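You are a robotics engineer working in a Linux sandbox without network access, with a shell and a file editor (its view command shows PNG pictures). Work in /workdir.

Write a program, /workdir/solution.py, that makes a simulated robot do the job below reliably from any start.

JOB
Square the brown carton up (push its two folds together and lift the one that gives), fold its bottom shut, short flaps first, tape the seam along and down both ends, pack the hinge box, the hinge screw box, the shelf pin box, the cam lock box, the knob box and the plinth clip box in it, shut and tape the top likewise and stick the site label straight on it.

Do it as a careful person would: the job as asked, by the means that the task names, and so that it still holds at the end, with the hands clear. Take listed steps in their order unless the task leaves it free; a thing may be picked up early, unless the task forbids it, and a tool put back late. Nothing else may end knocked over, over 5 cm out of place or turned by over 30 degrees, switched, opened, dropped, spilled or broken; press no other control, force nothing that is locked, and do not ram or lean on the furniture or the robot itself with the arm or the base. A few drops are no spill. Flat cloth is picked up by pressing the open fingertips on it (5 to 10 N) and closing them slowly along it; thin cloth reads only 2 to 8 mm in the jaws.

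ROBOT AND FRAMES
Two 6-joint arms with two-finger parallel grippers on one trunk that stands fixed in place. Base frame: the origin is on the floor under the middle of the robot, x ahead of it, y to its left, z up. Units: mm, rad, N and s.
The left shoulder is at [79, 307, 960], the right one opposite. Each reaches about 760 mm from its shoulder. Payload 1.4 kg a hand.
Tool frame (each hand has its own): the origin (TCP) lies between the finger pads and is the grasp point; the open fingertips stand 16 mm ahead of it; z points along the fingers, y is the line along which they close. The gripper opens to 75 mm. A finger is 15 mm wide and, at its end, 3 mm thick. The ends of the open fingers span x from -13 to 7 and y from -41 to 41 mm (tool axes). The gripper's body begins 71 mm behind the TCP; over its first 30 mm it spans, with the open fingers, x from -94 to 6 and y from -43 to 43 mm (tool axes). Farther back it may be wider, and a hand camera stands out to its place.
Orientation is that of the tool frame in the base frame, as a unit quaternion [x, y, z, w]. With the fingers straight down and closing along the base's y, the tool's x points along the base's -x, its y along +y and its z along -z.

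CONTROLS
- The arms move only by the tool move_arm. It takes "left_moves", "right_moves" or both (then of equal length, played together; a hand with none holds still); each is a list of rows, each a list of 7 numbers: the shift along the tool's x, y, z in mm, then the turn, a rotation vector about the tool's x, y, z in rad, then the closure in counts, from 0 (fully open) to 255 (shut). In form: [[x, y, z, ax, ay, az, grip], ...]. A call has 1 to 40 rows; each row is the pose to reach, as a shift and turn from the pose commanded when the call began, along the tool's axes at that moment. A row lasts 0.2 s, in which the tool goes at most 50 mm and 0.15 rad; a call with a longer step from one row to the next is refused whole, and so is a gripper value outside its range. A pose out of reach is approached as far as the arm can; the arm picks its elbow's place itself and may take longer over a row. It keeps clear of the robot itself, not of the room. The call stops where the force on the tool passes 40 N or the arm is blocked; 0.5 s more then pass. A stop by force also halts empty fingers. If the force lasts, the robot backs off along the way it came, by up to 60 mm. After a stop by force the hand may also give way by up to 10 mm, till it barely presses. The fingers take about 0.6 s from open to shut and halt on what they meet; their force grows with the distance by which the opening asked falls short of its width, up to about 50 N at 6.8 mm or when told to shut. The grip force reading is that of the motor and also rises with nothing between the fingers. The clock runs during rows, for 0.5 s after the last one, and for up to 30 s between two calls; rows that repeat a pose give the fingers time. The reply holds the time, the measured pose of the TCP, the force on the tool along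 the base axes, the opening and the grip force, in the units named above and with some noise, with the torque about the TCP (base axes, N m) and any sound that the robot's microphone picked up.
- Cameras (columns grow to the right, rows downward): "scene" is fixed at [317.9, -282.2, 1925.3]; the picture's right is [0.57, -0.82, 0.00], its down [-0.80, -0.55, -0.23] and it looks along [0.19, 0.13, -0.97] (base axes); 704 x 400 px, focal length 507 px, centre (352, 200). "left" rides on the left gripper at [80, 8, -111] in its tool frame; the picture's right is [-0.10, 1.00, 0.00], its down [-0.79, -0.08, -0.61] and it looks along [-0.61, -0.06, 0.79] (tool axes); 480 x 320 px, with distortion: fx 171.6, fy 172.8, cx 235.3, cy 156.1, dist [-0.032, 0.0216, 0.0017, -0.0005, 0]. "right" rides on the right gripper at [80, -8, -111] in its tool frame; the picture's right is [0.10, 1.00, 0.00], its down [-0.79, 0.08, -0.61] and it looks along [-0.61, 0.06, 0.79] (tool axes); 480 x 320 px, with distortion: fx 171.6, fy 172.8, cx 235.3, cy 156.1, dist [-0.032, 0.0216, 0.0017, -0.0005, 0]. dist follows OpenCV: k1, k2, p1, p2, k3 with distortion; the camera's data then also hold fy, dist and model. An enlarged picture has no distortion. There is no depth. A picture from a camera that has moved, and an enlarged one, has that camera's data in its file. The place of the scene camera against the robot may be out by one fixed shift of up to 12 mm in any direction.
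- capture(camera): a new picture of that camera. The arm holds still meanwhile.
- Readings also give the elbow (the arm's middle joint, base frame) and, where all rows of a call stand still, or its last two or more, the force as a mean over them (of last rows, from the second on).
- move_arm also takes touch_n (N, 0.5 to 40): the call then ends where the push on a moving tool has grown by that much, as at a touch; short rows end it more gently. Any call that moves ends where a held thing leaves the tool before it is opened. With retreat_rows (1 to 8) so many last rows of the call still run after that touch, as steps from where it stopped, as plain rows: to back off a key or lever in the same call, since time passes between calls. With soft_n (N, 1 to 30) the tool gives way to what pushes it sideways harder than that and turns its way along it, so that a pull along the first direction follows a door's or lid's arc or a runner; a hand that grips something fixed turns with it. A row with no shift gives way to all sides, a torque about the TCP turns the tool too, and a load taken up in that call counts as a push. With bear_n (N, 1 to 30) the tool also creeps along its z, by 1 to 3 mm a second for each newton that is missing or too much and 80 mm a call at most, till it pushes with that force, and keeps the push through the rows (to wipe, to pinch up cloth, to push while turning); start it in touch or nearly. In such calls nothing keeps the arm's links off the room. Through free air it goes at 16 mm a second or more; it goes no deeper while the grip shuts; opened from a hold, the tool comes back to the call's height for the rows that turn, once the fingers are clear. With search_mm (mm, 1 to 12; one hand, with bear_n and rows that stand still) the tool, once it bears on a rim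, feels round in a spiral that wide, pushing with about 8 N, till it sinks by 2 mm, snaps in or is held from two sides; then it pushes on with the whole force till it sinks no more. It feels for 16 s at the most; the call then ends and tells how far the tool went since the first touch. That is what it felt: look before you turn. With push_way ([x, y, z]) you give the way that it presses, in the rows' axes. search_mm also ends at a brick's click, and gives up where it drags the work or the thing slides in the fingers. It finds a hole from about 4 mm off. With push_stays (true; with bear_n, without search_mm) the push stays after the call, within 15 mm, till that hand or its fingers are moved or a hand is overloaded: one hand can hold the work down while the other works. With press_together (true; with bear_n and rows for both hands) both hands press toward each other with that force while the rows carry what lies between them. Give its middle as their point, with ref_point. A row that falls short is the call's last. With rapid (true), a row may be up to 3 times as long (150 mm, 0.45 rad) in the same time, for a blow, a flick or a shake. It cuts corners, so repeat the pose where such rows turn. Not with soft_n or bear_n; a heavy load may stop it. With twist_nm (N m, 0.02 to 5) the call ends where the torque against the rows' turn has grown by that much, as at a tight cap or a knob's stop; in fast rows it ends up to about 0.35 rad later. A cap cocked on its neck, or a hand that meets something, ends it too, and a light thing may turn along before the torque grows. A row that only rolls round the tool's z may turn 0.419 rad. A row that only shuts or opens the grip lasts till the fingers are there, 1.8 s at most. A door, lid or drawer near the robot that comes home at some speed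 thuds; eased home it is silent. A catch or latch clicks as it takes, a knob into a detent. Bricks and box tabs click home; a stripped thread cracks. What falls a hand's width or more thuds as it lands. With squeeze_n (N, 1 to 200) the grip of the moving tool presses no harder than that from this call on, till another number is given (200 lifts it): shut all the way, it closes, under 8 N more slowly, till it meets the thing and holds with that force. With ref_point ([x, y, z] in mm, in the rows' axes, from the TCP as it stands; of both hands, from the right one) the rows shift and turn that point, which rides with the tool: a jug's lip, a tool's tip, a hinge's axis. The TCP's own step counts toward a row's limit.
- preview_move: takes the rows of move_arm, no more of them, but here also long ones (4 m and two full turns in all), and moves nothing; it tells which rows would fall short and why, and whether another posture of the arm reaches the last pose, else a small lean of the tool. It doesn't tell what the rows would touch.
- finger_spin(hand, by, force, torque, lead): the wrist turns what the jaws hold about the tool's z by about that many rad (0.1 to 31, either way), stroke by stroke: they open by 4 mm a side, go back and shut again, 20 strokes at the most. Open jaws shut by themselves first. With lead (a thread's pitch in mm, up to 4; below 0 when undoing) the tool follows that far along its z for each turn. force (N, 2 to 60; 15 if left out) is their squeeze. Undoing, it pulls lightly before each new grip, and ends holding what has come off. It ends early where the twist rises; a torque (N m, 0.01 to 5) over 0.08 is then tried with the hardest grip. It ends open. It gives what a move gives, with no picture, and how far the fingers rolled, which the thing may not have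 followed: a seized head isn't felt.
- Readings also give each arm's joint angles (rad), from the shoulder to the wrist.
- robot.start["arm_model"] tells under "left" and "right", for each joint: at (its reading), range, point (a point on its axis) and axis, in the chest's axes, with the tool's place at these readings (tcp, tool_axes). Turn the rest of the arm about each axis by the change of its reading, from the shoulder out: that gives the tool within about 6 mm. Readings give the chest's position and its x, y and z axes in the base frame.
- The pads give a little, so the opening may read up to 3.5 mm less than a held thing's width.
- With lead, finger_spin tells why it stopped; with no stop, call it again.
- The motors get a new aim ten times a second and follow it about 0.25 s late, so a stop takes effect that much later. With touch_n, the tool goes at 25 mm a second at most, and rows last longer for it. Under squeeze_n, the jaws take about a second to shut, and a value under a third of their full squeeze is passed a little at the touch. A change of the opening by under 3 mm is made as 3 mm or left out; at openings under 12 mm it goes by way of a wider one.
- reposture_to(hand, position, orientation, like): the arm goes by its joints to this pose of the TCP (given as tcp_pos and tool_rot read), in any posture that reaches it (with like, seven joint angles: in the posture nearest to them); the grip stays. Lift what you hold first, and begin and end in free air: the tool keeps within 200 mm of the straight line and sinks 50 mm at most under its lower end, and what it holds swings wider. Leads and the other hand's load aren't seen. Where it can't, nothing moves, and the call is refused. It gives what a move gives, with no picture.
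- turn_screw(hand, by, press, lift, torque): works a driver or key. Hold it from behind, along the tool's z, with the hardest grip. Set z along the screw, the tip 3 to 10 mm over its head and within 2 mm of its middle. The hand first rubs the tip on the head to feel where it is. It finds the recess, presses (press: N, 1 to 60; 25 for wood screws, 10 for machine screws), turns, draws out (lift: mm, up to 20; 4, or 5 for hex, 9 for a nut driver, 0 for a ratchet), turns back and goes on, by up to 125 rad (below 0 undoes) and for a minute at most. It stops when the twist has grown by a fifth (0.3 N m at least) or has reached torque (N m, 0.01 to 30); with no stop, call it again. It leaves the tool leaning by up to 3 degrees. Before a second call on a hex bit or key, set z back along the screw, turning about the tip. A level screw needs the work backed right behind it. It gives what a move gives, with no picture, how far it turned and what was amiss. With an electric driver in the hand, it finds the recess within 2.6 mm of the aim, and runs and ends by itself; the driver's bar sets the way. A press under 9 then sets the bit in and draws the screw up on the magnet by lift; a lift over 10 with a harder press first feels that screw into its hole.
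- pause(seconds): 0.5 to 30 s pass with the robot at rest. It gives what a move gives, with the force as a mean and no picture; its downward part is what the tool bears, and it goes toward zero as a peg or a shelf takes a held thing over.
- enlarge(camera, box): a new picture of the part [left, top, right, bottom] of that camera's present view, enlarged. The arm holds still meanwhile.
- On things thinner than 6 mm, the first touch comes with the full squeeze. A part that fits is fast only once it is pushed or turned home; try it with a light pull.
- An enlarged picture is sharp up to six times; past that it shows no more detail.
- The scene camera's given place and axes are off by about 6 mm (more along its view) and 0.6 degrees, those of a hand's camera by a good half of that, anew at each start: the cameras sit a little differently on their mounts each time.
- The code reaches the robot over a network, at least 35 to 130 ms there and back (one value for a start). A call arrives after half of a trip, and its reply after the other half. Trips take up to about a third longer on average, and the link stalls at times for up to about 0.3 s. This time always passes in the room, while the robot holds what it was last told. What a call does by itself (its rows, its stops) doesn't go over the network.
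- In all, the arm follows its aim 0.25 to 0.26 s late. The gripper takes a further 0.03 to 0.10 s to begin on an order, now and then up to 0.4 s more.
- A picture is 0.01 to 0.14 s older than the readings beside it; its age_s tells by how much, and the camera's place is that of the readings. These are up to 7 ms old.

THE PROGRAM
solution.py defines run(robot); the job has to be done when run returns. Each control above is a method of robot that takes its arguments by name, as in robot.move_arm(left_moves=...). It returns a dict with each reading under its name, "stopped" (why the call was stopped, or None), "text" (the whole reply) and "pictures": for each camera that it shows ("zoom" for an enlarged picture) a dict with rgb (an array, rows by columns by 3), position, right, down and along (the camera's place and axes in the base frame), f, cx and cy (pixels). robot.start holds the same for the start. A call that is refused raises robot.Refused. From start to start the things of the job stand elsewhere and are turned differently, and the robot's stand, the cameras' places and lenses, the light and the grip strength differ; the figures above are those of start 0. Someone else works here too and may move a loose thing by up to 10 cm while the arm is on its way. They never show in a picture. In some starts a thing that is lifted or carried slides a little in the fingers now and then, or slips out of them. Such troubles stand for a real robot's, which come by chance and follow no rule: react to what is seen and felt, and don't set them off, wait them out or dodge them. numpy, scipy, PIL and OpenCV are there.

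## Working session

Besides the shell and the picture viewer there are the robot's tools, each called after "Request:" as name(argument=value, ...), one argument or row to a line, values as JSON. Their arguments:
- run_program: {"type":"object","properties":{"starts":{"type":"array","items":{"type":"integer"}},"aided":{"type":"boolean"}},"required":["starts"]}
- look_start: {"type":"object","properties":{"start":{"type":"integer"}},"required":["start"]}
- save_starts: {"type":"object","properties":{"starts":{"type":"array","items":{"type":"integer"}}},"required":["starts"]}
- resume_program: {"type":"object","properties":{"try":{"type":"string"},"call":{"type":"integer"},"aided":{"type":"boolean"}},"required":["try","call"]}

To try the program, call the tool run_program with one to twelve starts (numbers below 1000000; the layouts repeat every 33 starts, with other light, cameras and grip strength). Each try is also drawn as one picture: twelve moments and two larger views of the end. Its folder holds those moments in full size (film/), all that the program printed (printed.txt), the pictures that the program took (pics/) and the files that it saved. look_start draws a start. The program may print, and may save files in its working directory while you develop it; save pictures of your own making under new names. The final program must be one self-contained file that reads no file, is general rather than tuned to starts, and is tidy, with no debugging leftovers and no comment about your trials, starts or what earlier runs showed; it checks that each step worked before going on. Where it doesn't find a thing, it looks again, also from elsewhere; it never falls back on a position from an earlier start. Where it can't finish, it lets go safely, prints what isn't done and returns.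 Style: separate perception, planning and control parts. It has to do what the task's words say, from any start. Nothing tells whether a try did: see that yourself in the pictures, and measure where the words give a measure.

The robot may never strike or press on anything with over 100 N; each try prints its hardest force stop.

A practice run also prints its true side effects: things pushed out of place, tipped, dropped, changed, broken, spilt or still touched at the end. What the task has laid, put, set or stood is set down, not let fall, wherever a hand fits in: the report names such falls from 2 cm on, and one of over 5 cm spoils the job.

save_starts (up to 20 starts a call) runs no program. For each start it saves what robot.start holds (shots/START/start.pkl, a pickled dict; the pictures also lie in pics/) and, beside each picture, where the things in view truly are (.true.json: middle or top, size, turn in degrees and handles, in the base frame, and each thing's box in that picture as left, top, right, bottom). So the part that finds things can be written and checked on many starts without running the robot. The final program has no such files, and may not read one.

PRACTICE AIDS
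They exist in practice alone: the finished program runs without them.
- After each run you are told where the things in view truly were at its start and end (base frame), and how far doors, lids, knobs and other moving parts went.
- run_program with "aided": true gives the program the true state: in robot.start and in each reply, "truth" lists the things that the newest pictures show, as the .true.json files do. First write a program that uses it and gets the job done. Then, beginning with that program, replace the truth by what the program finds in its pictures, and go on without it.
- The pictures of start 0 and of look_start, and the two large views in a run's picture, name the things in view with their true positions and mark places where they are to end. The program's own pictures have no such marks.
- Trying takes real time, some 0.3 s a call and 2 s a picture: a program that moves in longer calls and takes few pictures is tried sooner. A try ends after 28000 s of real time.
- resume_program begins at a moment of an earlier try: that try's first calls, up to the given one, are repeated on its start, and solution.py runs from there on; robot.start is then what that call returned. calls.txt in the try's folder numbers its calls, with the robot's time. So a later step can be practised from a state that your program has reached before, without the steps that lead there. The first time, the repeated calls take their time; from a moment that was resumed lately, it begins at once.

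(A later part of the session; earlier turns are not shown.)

```bash
cd /workdir; ls; ls dev dev/exp dev_old dev_old/exp; wc -l dev/*.py dev_old/*.py
```

```text
dev
dev_old
montage.py
pics
runs
shots
solution.py
start0
dev:
a_geometry.py
b_arm.py
build.py
c_space.py
d_vision.py
devtools.py
dry.py
e_things.py
exp
f_calibration.py
m_rig.py
n_lookout.py
off.py
s1.py
show.sh
t.py

dev/exp:
k2.py

dev_old:
a_geometry.py
build.py
d_vision.py
devtools.py
dry.py
e_things.py
exp
j_space.py
kin0.py
m_rig.py
off.py
s1.py
s10.py
s2.py
s3.py
s4.py
s5.py
s6.py
s7.py
s8.py
s9.py
show.sh
t.py

dev_old/exp:
e1.py
e2.py
e3.py
e4.py
e5.py
e6.py
e6b.py
e7.py
e8.py
e9.py
f1.py
f2.py
f3.py
f4.py
f5.py
g1.py
g2.py
g3.py
g4.py
h1.py
k1.py
lib1.py
lib2.py
lib3.py
lib4.py
   128 dev/a_geometry.py
   133 dev/b_arm.py
    10 dev/build.py
   145 dev/c_space.py
   198 dev/d_vision.py
    67 dev/devtools.py
    29 dev/dry.py
   232 dev/e_things.py
    94 dev/f_calibration.py
   145 dev/m_rig.py
   105 dev/n_lookout.py
    37 dev/off.py
    37 dev/s1.py
     7 dev/t.py
   166 dev_old/a_geometry.py
     8 dev_old/build.py
   195 dev_old/d_vision.py
   126 dev_old/devtools.py
    28 dev_old/dry.py
    37 dev_old/e_things.py
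   137 dev_old/j_space.py
    17 dev_old/kin0.py
   134 dev_old/m_rig.py
    38 dev_old/off.py
    20 dev_old/s1.py
    27 dev_old/s10.py
    23 dev_old/s2.py
    22 dev_old/s3.py
    15 dev_old/s4.py
     7 dev_old/s5.py
    21 dev_old/s6.py
    13 dev_old/s7.py
    26 dev_old/s8.py
    22 dev_old/s9.py
     8 dev_old/t.py
  2457 total
```

```bash
cd /workdir/dev; cat a_geometry.py b_arm.py c_space.py
```

```text
import collections
import contextlib
import functools
import itertools
import math
import re

import cv2
import numpy as np
from scipy import ndimage, optimize
from scipy.spatial.transform import Rotation

# ======================================================================================
# Geometry (mm, rad)
# ======================================================================================

EX, EY, EZ = np.eye(3)
SIDES = ("left", "right")
DEG = math.pi / 180
OPEN, SHUT = 75.0, 0.0
TIP = np.array([0.0, 0.0, 16.0])


class Trouble(Exception):
    """A step that could not be done or did not work."""


def vec(*values):
    return np.array(values, float)


def unit(v):
    v = np.asarray(v, float)
    return v / np.linalg.norm(v)


def turn(axis, angle):
    """Rotation matrix for an angle about an axis."""
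    return spun(unit(axis) * angle)


def spun(vector):
    """Rotation matrix for a rotation vector."""
    return cv2.Rodrigues(np.asarray(vector, float))[0]


def rotvec(matrix):
    return Rotation.from_matrix(matrix).as_rotvec()


def wrap(angle, period=2 * math.pi):
    return (angle + period / 2) % period - period / 2


def other(side):
    return "left" if side == "right" else "right"


class Pose:
    """A rigid frame: origin p and axes R (columns)."""

    def __init__(self, p=(0, 0, 0), R=np.eye(3)):
        self.p = np.array(p, float)
        self.R = np.array(R, float)

    @staticmethod
    def flat(x, y, z, yaw):
        return Pose((x, y, z), turn(EZ, yaw))

    @staticmethod
    def aimed(p, z, x):
        """Frame at p with the given z axis and its x axis as near to x as may be."""
        z = unit(z)
        x = unit(np.asarray(x, float) - z * np.dot(x, z))
        return Pose(p, np.column_stack([x, np.cross(z, x), z]))

    def __matmul__(self, thing):
        if isinstance(thing, Pose):
            return Pose(self.p + self.R @ thing.p, self.R @ thing.R)
        return np.asarray(thing, float) @ self.R.T + self.p

    def inv(self):
        return Pose(-self.R.T @ self.p, self.R.T)

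    def moved(self, shift):
        """Shifted along the axes of the parent frame."""
        return Pose(self.p + np.asarray(shift, float), self.R)

    def stepped(self, shift):
        """Shifted along its own axes."""
        return Pose(self @ shift, self.R)

    def swung(self, point, axis, angle):
        """Turned about a line of the parent frame."""
        R = turn(axis, angle)
        return Pose(point + R @ (self.p - point), R @ self.R)

    def toward(self, goal, share):
        step = spun(rotvec(self.R.T @ goal.R) * share)
        return Pose(self.p + (goal.p - self.p) * share, self.R @ step)

    def gap(self, goal):
        """Distance and angle to another frame."""
        return np.linalg.norm(goal.p - self.p), np.linalg.norm(rotvec(self.R.T @ goal.R))

    @property
    def yaw(self):
        return math.atan2(self.R[1, 0], self.R[0, 0])


def facing(point, heading, pitch, roll=0.0):
    """A hand's pose, in degrees: pitch 90 points down, and at roll 0 the camera is underneath."""
    level = Pose.aimed(point, EX, -EZ).R
    return Pose(point, turn(EZ, heading * DEG) @ turn(EY, pitch * DEG) @ level @ turn(EZ, roll * DEG))


def touching(point, heading, pitch, roll=0.0, part=TIP):
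    """The like pose that brings a part of the hand to a point."""
    return facing(point, heading, pitch, roll).stepped(-np.asarray(part, float))


def ring(radius, count=12):
    angles = np.arange(count) * 2 * math.pi / count
    return radius * np.column_stack([np.cos(angles), np.sin(angles), np.zeros(count)])


def cuboid(low, high):
    return np.array(list(itertools.product(*zip(low, high))), float)


class Arm:
    """An arm's kinematics, with the errors by which the real arm differs from its readings.

    The joints are swing, shoulder, elbow, pitch, yaw and roll. The errors are a small turn of
    each joint's frame, each joint's sag and gain, a shift of the base and the camera's seat.
    """

    SHOULDER_OUT, UPPER_ARM, FOREARM, FOREARM_RISE, WRIST_LINK = 20.0, 264.0, 245.0, 60.0, 74.0
    LINKS = np.array([(0, 0, 0), (SHOULDER_OUT, 0, 0), (0, 0, UPPER_ARM), (FOREARM, 0, FOREARM_RISE),
                      (WRIST_LINK, 0, 0), (0, 0, 0)])
    AXES = np.array([EZ, EY, EY, EY, EZ, EX])
    WRIST_TO_TCP = vec(44.0, 0.0, 166.3)
    TOOL = Pose.aimed((0, 0, 0), EX, -EZ).stepped(WRIST_TO_TCP)
    LOW = vec(-2.58, -1.535, 0.035, -1.535, -1.535, -2.059)
    HIGH = vec(2.58, 2.059, 3.054, 1.535, 1.535, 2.059)
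    USUAL = vec(0.0, 0.2, 1.9, 0.4, 0.0, 0.0)
    STIFFNESS = vec(80, 80, 80, 10, 10, 10) * 1000.0
    ERROR_SPREAD = np.concatenate([(0.6 + AXES * vec(0.5, 0.7, 0.5, 1.5, 1.5, 1.5)[:, None]).ravel() * DEG,
                                   vec(0.1, 1.2, 1.2, 1.0, 1.0, 0.3) * DEG / 300, np.full(6, 0.25 * DEG),
                                   np.full(3, 2.0), np.full(3, 0.4 * DEG), np.full(3, 3.0)])

    def __init__(self, side):
        self.side = side
        self.base = vec(60, 300 if side == "left" else -300, 960)
        self.errors = np.zeros(len(self.ERROR_SPREAD))
        self.offsets = np.zeros(6)

    def set_errors(self, errors):
        self.errors = errors
        self.offsets = self.joints(self.real_chain(self.USUAL)[1]) - self.USUAL

    def joints(self, tool):
        """The joint angles of the ideal arm for a tool pose; None if it is too far."""
        wrist = tool @ -self.WRIST_TO_TCP - self.base
        swing = math.atan2(wrist[1], wrist[0])
        c, s = math.cos(swing), math.sin(swing)
        local = np.array([[c, s, 0], [-s, c, 0], [0, 0, 1]]) @ tool.R
        yaw = math.asin(max(-1.0, min(1.0, local[1, 2])))
        pitch = math.atan2(-local[2, 2], local[0, 2])
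        up = vec(math.sin(pitch), 0, math.cos(pitch))
        roll = math.atan2(up @ local[:, 1], -up @ local[:, 0])
        out = math.hypot(wrist[0], wrist[1]) - self.SHOULDER_OUT - self.WRIST_LINK * math.cos(pitch)
        high = wrist[2] + self.WRIST_LINK * math.sin(pitch)
        fore, reach = math.hypot(self.FOREARM, self.FOREARM_RISE), math.hypot(out, high)
        cos_bend = (reach ** 2 - self.UPPER_ARM ** 2 - fore ** 2) / (2 * self.UPPER_ARM * fore)
        if abs(cos_bend) >= 1:
            return None
        bend = math.acos(cos_bend)
        shoulder = math.atan2(out, high) - math.atan2(fore * math.sin(bend), self.UPPER_ARM + fore * cos_bend)
        elbow = bend + math.atan2(self.FOREARM_RISE, self.FOREARM)
        return vec(swing, shoulder, elbow, pitch - shoulder - elbow + math.pi / 2, yaw, roll)

    def room(self, tool):
        """How far (rad) the tightest joint is from its end; below zero if the pose can't be had."""
        q = self.joints(tool)
        if q is None:
            return -1.0
        read = q - self.offsets
        stretch = min(q[2], read[2]) - math.atan2(self.FOREARM_RISE, self.FOREARM) - 0.25
        return min((read - self.LOW).min(), (self.HIGH - read).min(), stretch, math.pi / 2 - 0.03 - abs(q[4]))

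    def chain(self, q, tilts=None, shift=0.0):
        """The frames of the six joints, and the tool's pose."""
        frame, frames = Pose(self.base + shift), []
        for k, angle in enumerate(q - vec(0, 0, math.pi / 2, 0, 0, 0)):
            spin = spun(self.AXES[k] * angle)
            frame = frame @ Pose(self.LINKS[k], spin if tilts is None else spun(tilts[k]) @ spin)
            frames.append(frame)
        return frames, frame @ self.TOOL

    def lines(self, frames):
        """A point and the direction of each joint's axis."""
        return np.array([f.p for f in frames]), np.array([f.R @ axis for f, axis in zip(frames, self.AXES)])

    def levers(self, q):
        """The lever that the hand's weight has on each joint."""
        frames, tool = self.chain(q)
        points, axes = self.lines(frames)
        return -np.cross(axes, tool @ (-40, 0, -110) - points)[:, 2]

    def real_chain(self, q):
        tilts, sags, gains, shift = np.split(self.errors[:33], (18, 24, 30))
        return self.chain(q + sags * self.levers(q) + gains * (q - self.USUAL), tilts.reshape(6, 3), shift)

    def real(self, read):
        """Where the tool is when it is read at this pose."""
        q = self.joints(read)
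        return read if q is None else self.real_chain(q)[1]

    def reading(self, tool):
        """The pose to command so that the tool really gets to this one."""
        read = self.chain(self.joints(tool) - self.offsets)[1]
        for _ in range(2):
            read = tool @ self.real(read).inv() @ read
        return read

    def camera(self, read, told):
        """The real pose of the hand's camera, and the twist of it that each error makes."""
        q = self.joints(read)
        frames, tool = self.real_chain(q)
        seat = read.inv() @ told
        camera = tool @ Pose(seat.p + self.errors[36:], spun(self.errors[33:36]) @ seat.R)
        points, axes = self.lines(frames)
        about_joints = np.hstack([axes, np.cross(points, axes)])
        parents = [Pose()] + frames[:-1]
        parts = [frame_twists(Pose(frame.p, parent.R))[:3] for frame, parent in zip(frames, parents)]
        parts += [about_joints * self.levers(q)[:, None], about_joints * (q - self.USUAL)[:, None],
                  frame_twists(Pose())[3:], frame_twists(Pose(camera.p, tool.R))]
        return camera, np.vstack(parts)

    def pushing(self, tool, force, part=TIP, torque=(0, 0, 0)):
        """The aim that makes the soft arm stand at this pose while a part of its hand exerts a force."""
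        q = self.joints(tool)
        if q is None:
            return tool
        points, axes = self.lines(self.chain(q)[0])
        torques = np.sum(axes * (np.cross(tool @ part - points, force) + torque), axis=1)
        return self.chain(q + torques / self.STIFFNESS)[1]

    def push(self, tool, aim, part=TIP):
        """The force that a part of the hand exerts when the arm is held off its aim like this."""
        q, weights = self.joints(tool), vec(1, 1, 1, 4, 4, 4)
        points, axes = self.lines(self.chain(q)[0])
        levers = np.cross(axes, tool @ part - points) * weights[:, None]
        return np.linalg.lstsq(levers, (self.joints(aim) - q) * self.STIFFNESS * weights, rcond=None)[0]


def frame_twists(frame):
    """Unit turns about a frame's axes and unit shifts along them, as twists about the origin."""
    axes = frame.R.T
    return np.block([[axes, np.cross(frame.p, axes)], [np.zeros((3, 3)), axes]])


# ======================================================================================
# Planning: room for the arms, and ways through it
# ======================================================================================

class Block:
    """An obstacle in the shape of a box."""

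    def __init__(self, frame, low, high):
        self.pose, self.half = frame.stepped(np.add(low, high) / 2), np.subtract(high, low) / 2

    def distance(self, points):
        beyond = np.abs((points - self.pose.p) @ self.pose.R) - self.half
        return np.linalg.norm(np.maximum(beyond, 0), axis=-1) + np.minimum(beyond.max(-1), 0)


FINGER_BALLS = np.array([(4, 13, 3), (-4, 13, 3), (3, -3, 4), (-22, -3, 4), (0, -22, 7), (-38, -22, 7),
                         (-4, -46, 12), (-35, -48, 14), (-60, -48, 13), (-84, -52, 11)], float)
HAND_BALLS = np.array([(-44, 0, -90, 32), (-44, 0, -125, 32), (-12, 24, -74, 19), (-12, -24, -74, 19),
                       (-77, 24, -74, 19), (-77, -24, -74, 19), (-80, 0, -88, 16),
                       (10, 0, -112, 12), (45, 0, -112, 12), (80, 0, -112, 21)], float)


def hand_balls(gap):
    """Balls (x, y, z, radius) that cover a hand, in its tool frame; the fingertips come first."""
    x, z, radius = np.repeat(FINGER_BALLS, 2, axis=0).T
    y = (gap / 2 + radius) * np.tile([1, -1], len(FINGER_BALLS))
    return np.vstack([np.column_stack([x, y, z, radius]), HAND_BALLS])


def placed(pose, balls):
    return np.column_stack([pose @ balls[:, :3], balls[:, 3]])


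LINK_BALLS = ((1, np.array([(0, 0, 105, 42), (0, 0, 185, 42), (0, 0, 264, 50)])),
              (2, np.array([(37, 0, 60, 38), (86, 0, 60, 38), (135, 0, 60, 38), (191, 0, 60, 38), (245, 0, 60, 45)])),
              (3, np.array([(74, 0, 0, 40), (74, 0, 65, 42)])))


def arm_balls(arm, q, hand):
    """Balls that cover an arm and what its hand is made of or holds, in the base frame."""
    frames, tool = arm.chain(q)
    return np.vstack([placed(tool, hand)] + [placed(frames[joint], balls) for joint, balls in LINK_BALLS])


def arm_parts(arm, q, tool, gap):
    """Groups of balls whose hulls hide what lies behind an arm; the fingers and the palm come first."""
    frames, hand = arm.chain(q)[0], placed(tool, hand_balls(gap))
    upper, fore, wrist = (placed(frames[joint], balls) for joint, balls in LINK_BALLS)
    return [hand[0:20:2], hand[1:20:2], hand[12:27], hand[27:], np.vstack([hand[20:22], wrist[:1]]),
            np.vstack([wrist, fore[-1:]]), np.vstack([fore, upper[-1:]]), np.vstack([upper, (*arm.base, 55)])]


def clearance(balls, blocks, others=None):
    """The least distance from these balls to the blocks and to the other balls."""
    least = min([(block.distance(balls[:, :3]) - balls[:, 3]).min() for block in blocks], default=1e3)
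    if others is not None:
        apart = np.linalg.norm(balls[:, None, :3] - others[None, :, :3], axis=-1)
        least = min(least, (apart - balls[:, None, 3] - others[None, :, 3]).min())
    return least


def plan_way(arm, start, goal, hand, blocks, others, margin=22.0):
    """Tool poses along a free way by the joints; near its ends it may be as tight as they are."""
    ends = [arm.joints(start), arm.joints(goal)]
    if ends[0] is None or ends[1] is None:
        return None
    end_balls = [arm_balls(arm, q, hand) for q in ends]
    end_room = [clearance(balls, blocks, others) for balls in end_balls]

    def steps(a, b):
        return np.linspace(a, b, 2 + int(np.abs((b - a) * vec(1, 1, 0.9, 0.6, 0.5, 0.4)).max() / 0.04))[1:]

    def free(q):
        balls = arm_balls(arm, q, hand)
        wanted = min([margin] + [room - 2 + 0.1 * np.abs(balls - near).max()
                                 for room, near in zip(end_room, end_balls)])
        return clearance(balls, blocks, others) >= wanted

    def open_between(a, b):
        line = steps(a, b)
        return all(free(line[k]) for k in sorted(range(len(line)), key=lambda k: k % 4))

    def candidates():
        for rise in (60, 130, 220):
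            for pose in (start, goal):
                yield pose.moved(EZ * rise)
                yield pose.stepped((0, 0, -0.6 * rise)).moved(EZ * 0.5 * rise)
        chance = np.random.default_rng(0)
        for _ in range(500):
            pose = start.toward(goal, np.clip(chance.uniform(-0.3, 1.3), 0, 1))
            spread = chance.uniform(0.2, 1)
            shift = (chance.normal(0, 110, 3) + EZ * chance.uniform(0, 300)) * spread
            yield Pose(pose.p + shift, spun(chance.normal(0, 0.5 * spread, 3)) @ pose.R)

    def search():
        if open_between(*ends):
            return ends
        trees = [[[ends[0]]], [[ends[1]]]]
        for pose in candidates():
            if arm.room(pose) < 0.03 or not free(arm.joints(pose)):
                continue
            q, joined = arm.joints(pose), []
            for tree in trees:
                nearest = sorted(tree[1:], key=lambda branch: np.abs(branch[-1] - q).max())[:3]
                branch = next((b for b in tree[:1] + nearest if open_between(b[-1], q)), None)
                if branch is not None:
                    tree.append(branch + [q])
                    joined.append(branch)
            if len(joined) == 2:
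                return joined[0] + [q] + joined[1][::-1]
        return None

    corners = search()
    if corners is None:
        return None
    return [arm.chain(q)[1] for a, b in zip(corners, corners[1:]) for q in steps(a, b)]


def ease(arm, poses, shape, blocks, others=None, floor=-math.inf):
    """How comfortable these poses are: about 1 with good room at the joints and round the arm."""
    score = math.inf
    for pose in poses:
        score = min(score, arm.room(pose) / (14 * DEG))
        if score <= max(floor, -1):
            return score
    for k, pose in enumerate(poses):
        near = blocks[k] if isinstance(blocks[0], list) else blocks
        score = min(score, clearance(arm_balls(arm, arm.joints(pose), shape), near, others) / 22)
        if score <= floor:
            break
    return score


def choose(arm, options, poses_of, shape, blocks, others=None, cost=lambda option: 0.0):
    """The option whose poses are easiest, less its cost; and that ease."""
    best, best_value, best_ease = None, -math.inf, -math.inf
    for price, _, option in sorted((cost(option), k, option) for k, option in enumerate(options)):
        if 1 - price <= best_value:
            break
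        found = min(1.0, ease(arm, poses_of(option), shape, blocks, others, best_value + price))
        if found - price > best_value:
            best, best_value, best_ease = option, found - price, found
    return best, best_ease
```

```bash
cd /workdir/dev; cat d_vision.py e_things.py
```

```text
# ======================================================================================
# Perception: pictures, colours and the fitting of shapes to them
# ======================================================================================

class View:
    """A picture with its camera; white is the colour that the table has in it."""

    def __init__(self, picture, camera="scene", read=None):
        self.camera, self.read = camera, read
        self.rgb = np.ascontiguousarray(picture["rgb"], np.uint8)
        axes = np.column_stack([picture["right"], picture["down"], picture["along"]])
        self.pose = self.told = Pose(picture["position"], Rotation.from_matrix(axes).as_matrix())
        self.f = vec(picture["f"], picture.get("fy", picture["f"]))
        self.centre = vec(picture["cx"], picture["cy"]) - 0.5
        self.size = vec(self.rgb.shape[1], self.rgb.shape[0])
        self.white = vec(150, 150, 150)
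        self.hidden = np.zeros(self.rgb.shape[:2], np.float32)

    def project(self, points):
        local = self.pose.inv() @ points
        return self.centre + self.f * local[..., :2] / np.maximum(local[..., 2:], 10.0)

    def mm_per_pixel(self, points):
        return np.maximum((points - self.pose.p) @ self.pose.R[:, 2], 10.0) / self.f[0]

    def rays(self, pixels):
        flat = (np.asarray(pixels, float) - self.centre) / self.f
        return np.concatenate([flat, np.ones(flat.shape[:-1] + (1,))], -1) @ self.pose.R.T

    def at_height(self, pixels, z):
        rays = self.rays(pixels)
        return self.pose.p + rays * (z - self.pose.p[2]) / rays[..., 2:]

    def box_round(self, points):
        """The part of the picture, in its own proportions, that holds these points."""
        pixels = self.project(np.asarray(points, float))
        low, high = np.clip(pixels.min(0), 0, self.size), np.clip(pixels.max(0), 0, self.size)
        half = self.size / 2 * float(np.clip(((high - low) / self.size).max(), 1 / 6, 1))
        middle = np.clip((low + high) / 2, half, self.size - half)
        return np.concatenate([middle - half, middle + half]).round()

    def hide(self, parts):
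        """Mark as not seen what the hull of each group of balls covers."""
        for balls in parts:
            ahead = balls[(self.pose.inv() @ balls[:, :3])[:, 2] > balls[:, 3]]
            rims = [Pose.aimed(ball[:3], ball[:3] - self.pose.p, self.pose.R[:, 0]) @ ring(ball[3] + 2)
                    for ball in ahead]
            if rims:
                fill_hull(self.hidden, self.project(np.vstack(rims)))

    def tone(self):
        """Redness, blueness and lightness against the table."""
        logs = np.log((cv2.GaussianBlur(self.rgb.astype(np.float32), (0, 0), 0.7) + 8) / (self.white + 8))
        return logs[..., 0] - logs[..., 1], logs[..., 2] - logs[..., 1], logs[..., 1]

    def likeness(self, *colours):
        """From 0 to 1: how much each pixel looks like one of these colours."""
        red, blue, light = self.tone
        found = []
        for colour in colours:
            grey = ramp(np.hypot(red, blue), 0.2, 0.1)
            if colour == "black":
                found.append(grey * ramp(light, -0.4, -0.75))
            elif colour == "white":
                found.append(grey * ramp(light, 0.0, 0.25))
            else:
                against = (red + 1j * blue) / complex(*COLOURS[colour])
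                found.append(ramp(against.real, 0.25, 0.75) * ramp(against.real, 1.9, 1.5)
                             * ramp(np.abs(np.angle(against)), 0.4, 0.2))
        return np.max(found, 0).astype(np.float32)


COLOURS = {"brown": (0.19, -0.26), "blue": (-0.2, 0.34), "red": (0.69, -0.06), "yellow": (0.165, -0.83),
           "green": (-0.245, -0.235), "orange": (0.54, -0.44), "amber": (0.37, -0.62)}


def ramp(values, none, full):
    return np.clip((values - none) / (full - none), 0, 1)


def fill_hull(image, pixels, value=1.0):
    corners = np.clip(np.round(pixels * 8), -1e5, 1e5).astype(np.int32)
    cv2.fillConvexPoly(image, cv2.convexHull(corners), value, shift=3)


def sample(image, pixels, outside=0.0):
    """The image's values at a table of pixel places."""
    pixels = np.asarray(pixels, np.float32)
    return cv2.remap(image, pixels[..., 0], pixels[..., 1], cv2.INTER_LINEAR, borderValue=outside)


def plane_grid(frame, half, step):
    """Points of a frame's xy plane: rows follow y and columns x."""
    x, y = np.meshgrid(*(np.arange(-round(h / step), round(h / step) + 1) * step for h in half))
    return frame @ np.stack([x, y, np.zeros_like(x)], -1)


def search_shape(view, evidence, solids, centre, half, yaws, step=3.0, rim=9.0):
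    """Scored level frames, best first, at which the solids cover much evidence and have little round them."""
    height = centre[2] + np.vstack(solids)[:, 2].mean()
    shadows = [[view.at_height(view.project(Pose.flat(*centre, yaw) @ solid), height)[:, :2] - centre[:2]
                for solid in solids] for yaw in yaws]
    span = int(min(max(np.abs(np.vstack(shadow)).max() for shadow in shadows) + rim, 450) / step) + 2
    pixels = view.project(plane_grid(Pose((*centre[:2], height)), np.add(half, span * step), step))
    signed = (sample(evidence, pixels) - 0.4) * (1 - sample(view.hidden, pixels, 1.0))
    found = []
    for yaw, shadow in zip(yaws, shadows):
        inside = np.zeros((2 * span + 1,) * 2, np.float32)
        for part in shadow:
            fill_hull(inside, part / step + span)
        around = cv2.dilate(inside, np.ones((2 * round(rim / step) + 1,) * 2, np.uint8)) - inside
        kernel = inside / max(inside.sum(), 1) - 0.7 * around / max(around.sum(), 1)
        scores = cv2.filter2D(signed, -1, kernel, borderType=cv2.BORDER_CONSTANT)[span:-span, span:-span]
        _, score, _, place = cv2.minMaxLoc(scores)
        shift = (place - (vec(*scores.shape[::-1]) - 1) / 2) * step
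        found.append((score, Pose.flat(*(centre[:2] + shift), centre[2], yaw)))
    return sorted(found, key=lambda entry: -entry[0])


class Marks:
    """Points along the outline of convex solids, and where the evidence ends near each of them."""

    def __init__(self, view, evidence, solids, reach, spacing):
        self.view = view
        corners = np.vstack(solids)
        pixels, cover = view.project(corners), np.zeros_like(view.hidden)
        ends, shares, first = [(0, 1)], [0.5], 0
        for solid in solids:
            own = pixels[first:first + len(solid)]
            fill_hull(cover, own)
            hull = cv2.convexHull(own.astype(np.float32), returnPoints=False)[:, 0] + first
            for a, b in zip(hull, np.roll(hull, -1)):
                length = np.linalg.norm(pixels[b] - pixels[a]) * view.mm_per_pixel(corners[a])
                count = min(round(length / spacing), 60)
                ends += [(a, b)] * count
                shares += [(k + 0.5) / count for k in range(count)]
            first += len(solid)
        self.ends, self.shares = np.array(ends), np.array(shares)[:, None]
        points = self.points(corners)
        along = pixels[self.ends[:, 1]] - pixels[self.ends[:, 0]]
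        normals = along[:, ::-1] * (1, -1) / (np.linalg.norm(along, axis=1, keepdims=True) + 1e-9)
        marks, scale = view.project(points), view.mm_per_pixel(points)[:, None]
        offsets = np.arange(-reach - 4, reach + 4.1, 0.5)
        lines = marks[:, None] + (normals / scale)[:, None] * offsets[:, None]
        covered = sample(view.hidden, lines, 1.0) > 0.1
        keep = (sample(cover, (marks + 2.5 * normals)[None])[0] < 0.5) & (scale[:, 0] * view.f[0] > 40)
        keep &= ~covered[:, np.abs(offsets) <= 3].any(1) & (np.arange(len(keep)) > 0)
        falls = -ndimage.gaussian_filter1d(sample(evidence, lines), 2.5, axis=1, order=1) * 6.3
        falls[ndimage.maximum_filter1d(covered, 9, axis=1)] = 0
        best = np.argmax(falls * (1 - 0.5 * np.abs(offsets) / reach), axis=1)[keep]
        self.ends, self.shares, self.normals = self.ends[keep], self.shares[keep], (normals * scale)[keep]
        self.found, self.strong = lines[keep, best], falls[keep, best] > 0.25

    def points(self, corners):
        return corners[self.ends[:, 0]] * (1 - self.shares) + corners[self.ends[:, 1]] * self.shares

    def misses(self, corners):
        """How many millimetres the outline of these corners lies outside each clear edge."""
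        return np.sum((self.view.project(self.points(corners)) - self.found) * self.normals, 1)[self.strong]


Fit = collections.namedtuple("Fit", "values agreement spread")


def fit_shape(sights, solids_of, values, leeway, reaches=(10, 5, 3), spacing=8.0):
    """Adjust a shape's values till its outline lies on the evidence in each (view, evidence) pair.

    The fit tells the share of the visible outline that agrees, and how well each value is known.
    """
    start = values = np.array(values, float)
    leeway = np.array(leeway, float)
    for reach in reaches:
        solids = solids_of(values)
        marks = [Marks(view, evidence, solids, reach, spacing) for view, evidence in sights]

        def misses(trial):
            corners = np.vstack(solids_of(trial))
            return np.concatenate([mark.misses(corners) for mark in marks])

        missed = misses(values)
        slopes = np.column_stack([misses(values + nudge) - missed for nudge in np.diag(leeway) / 100]) * 100
        step, knowledge = robust_step(slopes, missed, (values - start) / leeway, max(1.0, reach / 4))
        values = values + step * leeway
    agreeing = np.sum(np.abs(misses(values)) < 2.5) / max(sum(len(mark.strong) for mark in marks), 12)
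    return Fit(values, agreeing, np.sqrt(np.diag(np.linalg.inv(knowledge))) * leeway)


def robust_step(slopes, misses, strays, tolerance):
    """The step that removes the misses, outliers aside, and keeps the values near their prior."""
    step = np.zeros(len(strays))
    for widening in (4, 2, 1, 1):
        weights = 0.25 / (1 + ((misses + slopes @ step) / (tolerance * widening)) ** 2)
        knowledge = slopes.T @ (slopes * weights[:, None]) + np.eye(len(step))
        step = -np.linalg.solve(knowledge, slopes.T @ (weights * misses) + strays)
    return step, knowledge


# ======================================================================================
# Perception: the things of the job
# ======================================================================================

class Thing:
    """Something on the table. Its place is a level frame on the table, or None while unknown."""

    colours = ()
    spacing, grid, enough = 4.0, 3.0, 0.45

    def __init__(self, name, solids=()):
        self.name, self.shape, self.place = name, list(solids), None

    def solids(self):
        """Convex solids, as corners in the frame of its place, that make up what is seen of it."""
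        return self.shape

    def corners(self):
        return self.place @ np.vstack(self.solids())

    def blocks(self):
        corners = np.vstack(self.solids())
        return [Block(self.place, corners.min(0), corners.max(0))]

    def evidence(self, view):
        return view.likeness(*self.colours)

    def fit(self, sights, frame):
        def solids_of(values):
            return [Pose.flat(*values[:2], frame.p[2], values[2]) @ solid for solid in self.solids()]
        return fit_shape(sights, solids_of, (*frame.p[:2], frame.yaw), (30, 30, 0.5), spacing=self.spacing)

    def adopt(self, values, height):
        self.place = Pose.flat(*values[:2], height, values[2])

    def locate(self, views, centre, half, yaws):
        """Search the views round a point of the table; True if it was made out there."""
        sights = [(view, self.evidence(view)) for view in views]
        frames = [frame for sight in sights
                  for score, frame in search_shape(*sight, self.solids(), centre, half, yaws, self.grid)[:3]
                  if score > 0.1]
        fits = [self.fit(sights, frame) for frame in frames]
        fits = [fit for fit in fits if fit.agreement > self.enough and fit.spread[:2].max() < 2.0]
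        if fits:
            self.adopt(max(fits, key=lambda fit: fit.agreement).values, centre[2])
        return bool(fits)


class Box(Thing):
    """A small printed box; x lies along its length."""

    KINDS = (("knob box", "black", (76, 46, 38)), ("hinge box", "blue", (78, 52, 36)),
             ("cam lock box", "green", (74, 50, 34)), ("plinth clip box", "orange", (68, 44, 34)),
             ("hinge screw box", "red", (70, 46, 32)), ("shelf pin box", "yellow", (62, 42, 28)))

    def __init__(self, name, colour, size):
        super().__init__(name, [cuboid((-0.5, -0.5, 0), (0.5, 0.5, 1)) * size])
        self.colours, (self.length, self.width, self.height) = (colour,), size

    def evidence(self, view):
        """Its colour, with the gaps that its print leaves filled."""
        colour = super().evidence(view)
        return np.maximum(colour, 0.8 * ndimage.binary_fill_holes(colour > 0.3)).astype(np.float32)


class Carton(Thing):
    """The carton. In its own frame y runs along the seam and z toward the end being worked on.

    While it lies, that end faces the robot. Its spread is the angle between its walls, and its
    flaps are the angles of the left, right, near and far flap of that end.
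    """

    HALF_LENGTH, HALF_WIDTH, HALF_HEIGHT, FLAP = 122.0, 87.0, 51.0, 85.0
    colours = ("brown",)
    spacing, grid = 8.0, 5.0

    def __init__(self):
        super().__init__("carton")
        self.lying, self.other_end_shut = True, False
        self.spread, self.flaps = 2 * DEG, np.zeros(4)
        self.doubt = np.full(5, 0.01)

    def depth(self):
        """From the middle of its walls to its other end."""
        return self.HALF_HEIGHT + (2 if self.other_end_shut else self.FLAP)

    def middle(self, spread):
        if self.lying:
            return Pose((0, 0, 4 + 85 * math.sin(spread)), turn(EY, -math.pi / 2))
        return Pose((0, 0, self.depth()))

    def top(self):
        """While it stands: the frame at the middle of the long flaps' creases."""
        return self.place.stepped((0, 0, self.depth() + self.HALF_HEIGHT))

    def solids(self, spread=None, flaps=None):
        spread, flaps = (self.spread, self.flaps) if spread is None else (spread, flaps)
        sine, middle, panels = math.sin(spread), self.middle(spread), []
        across, along = vec(2 + 85 * sine, -85 * math.cos(spread), 0), EY * (120 + 2 * sine)
        for centre, half, height, flap in zip((along, -along, -across, across), (across, -across, along, -along),
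                                              (47, 47, 51, 51), flaps):
            wall, width = middle @ Pose.aimed(centre, EZ, half), np.linalg.norm(half)
            panels.append(wall @ cuboid((-width, -2, -height), (width, 2, height)))
            leaf = cuboid((3 - width, -2, 0), (width - 3, 2, self.FLAP))
            panels.append(wall @ Pose((0, 0, height), turn(EX, flap)) @ leaf)
            panels.append(wall @ Pose((0, 0, -height), turn(EX, math.pi / (1 + self.other_end_shut))) @ leaf)
        return panels

    def fit(self, sights, frame):
        def solids_of(values):
            place = Pose.flat(*values[:2], frame.p[2], values[2])
            return [place @ solid for solid in self.solids(values[3], values[4:])]
        return fit_shape(sights, solids_of, (*frame.p[:2], frame.yaw, self.spread, *self.flaps),
                         (30, 30, 0.3, *self.doubt), (20, 12, 6, 3), self.spacing)

    def adopt(self, values, height):
        super().adopt(values, height)
        self.spread, self.flaps = values[3], values[4:]


class Gun(Thing):
    """The tape gun, lying on its side; x runs from its handle to its head."""

    MIDDLE_HEIGHT, HANDLE_Y = 29.0, -16.0
    ROLL, ROLL_RADIUS, ROLLER, ROLLER_RADIUS = vec(31, 5.5, 0), 54.0, vec(137, -56, 0), 12.0
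    WEIGHT, BALANCE = 4.6, vec(10, 0, 0)
    colours = ("red", "amber")
    spacing, grid = 6.0, 4.0

    def __init__(self):
        roll = np.vstack([ring(self.ROLL_RADIUS, 24) + self.ROLL + EZ * z for z in (5, 53)])
        super().__init__("tape gun", [roll, cuboid((-175, -28, 14), (-31, -4, 44))])

    def frame(self):
        return self.place.stepped((0, 0, self.MIDDLE_HEIGHT))

    def blocks(self):
        return [Block(self.place, (-177, -30, 0), (-20, 0, 46)), Block(self.place, (-20, -45, 0), (82, 57, 58)),
                Block(self.place, (80, -70, 0), (150, -20, 58))]


class Label(Thing):
    """The site label on its feeder; x runs along it, away from its free end."""

    LENGTH, WIDTH, HEIGHT = 114.0, 76.0, 75.0
    enough = 0.5

    def __init__(self):
        super().__init__("site label", [cuboid((-57, -38, self.HEIGHT), (57, 38, self.HEIGHT + 0.3))])

    def evidence(self, view):
        """White paper, with its print filled in."""
        red, blue, light = view.tone
        paper = ramp(light, -0.45, 0.15) * ramp(np.hypot(red, blue), 0.25, 0.15)
        size = 2 * round(3.0 / view.mm_per_pixel(view.at_height(view.size / 2, 800))) + 1
        return cv2.morphologyEx(paper.astype(np.float32), cv2.MORPH_CLOSE, np.ones((min(size, 21),) * 2, np.uint8))

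    def blocks(self):
        return [Block(self.place, (-33, -60, 0), (85, 60, 75)), Block(self.place, (-57, -38, 70), (0, 38, 76))]


class Card(Thing):
    """The leaning instruction card, known by its brown drawings; x points to its back."""

    LEAN = Pose((0, 0, 0), turn(EY, 27 * DEG))
    DRAWINGS = ((150, 215), (50, 215), (-55, 215), (-155, 215), (150, 130), (50, 130), (-55, 130),
                (115, 45), (-100, 45))
    colours = ("brown", "amber")

    def __init__(self):
        disc = Pose.aimed((0, 0, 0), EX, EY) @ ring(28)
        super().__init__("instruction card", [self.LEAN @ (disc + (0, y, z)) for y, z in self.DRAWINGS])

    def locate(self, views, centre, half, yaws):
        evidence = self.evidence(views[0])
        for reach in (half, (60, 60), (30, 30)):
            score, place = search_shape(views[0], evidence, self.shape, centre, reach, yaws, 5.0, 15.0)[0]
            centre = place.p
        self.place = place if score > 0.3 else None
        return self.place is not None

    def blocks(self):
        return [Block(self.place @ self.LEAN, (-5, -215, 0), (60, 215, 302))]


def table_colour(views, height):
    """The colour of the table: the commonest light grey where the work lies."""
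    colours = []
    for view in views:
        pixels = view.project(plane_grid(Pose((500, -170, height)), (130, 420), 6))
        colours.append(sample(view.rgb, pixels)[sample(view.hidden, pixels, 1.0) < 0.1].astype(float))
    colours = np.vstack(colours)
    return np.median(colours[(np.ptp(colours, axis=1) < 0.27 * colours.max(1)) & (colours.max(1) > 60)], 0)


def table_edge(views, height, nearest):
    """The x of the table's near edge: where the light falls off, just before the nearest thing."""
    points = plane_grid(Pose((nearest - 50, -200, height)), (90, 300), 2)
    falls = np.zeros(points.shape[1])
    for view in views:
        pixels = view.project(points)
        red, blue, light = (sample(part.astype(np.float32), pixels) for part in view.tone)
        plain = ndimage.minimum_filter1d(sample(view.hidden, pixels, 1.0) < 0.1, 9, axis=1)
        plain &= np.roll((np.hypot(red, blue) < 0.08) & (np.abs(light) < 0.3), -5, axis=1)
        falls += np.sum(np.clip(ndimage.gaussian_filter1d(light, 1.0, axis=1, order=1), -0.03, 0.03) * plain, 0)
    return points[0, np.argmax(falls), 0]


class World:
    """What is known of the table and the things on it."""

    STAND = (Block(Pose(), (-70, -410, 800), (170, 410, 892)), Block(Pose(), (-70, -35, 800), (0, 35, 1800)),
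             Block(Pose(), (5, 245, 870), (115, 355, 990)), Block(Pose(), (5, -355, 870), (115, -245, 990)))

    def __init__(self):
        self.height, self.edge = 740.0, 170.0
        self.carton, self.gun, self.label, self.card = Carton(), Gun(), Label(), Card()
        self.boxes = [Box(*kind) for kind in Box.KINDS]
        self.surveyed = False

    def things(self):
        return [thing for thing in (self.carton, self.gun, self.label, self.card, *self.boxes) if thing.place]

    def blocks(self, *without):
        """Everything that the arms have to keep clear of; before the survey, all that might be there."""
        table = Pose((0, 0, self.height))
        blocks = [Block(table, (self.edge, -1100, -60), (1100, 700, 0 if self.surveyed else 95)), *self.STAND]
        if not self.card.place:
            blocks += [Block(table, (580, -600, 0), (1000, 150, 280))]
        return blocks + [block for thing in self.things() if thing not in without for block in thing.blocks()]
```

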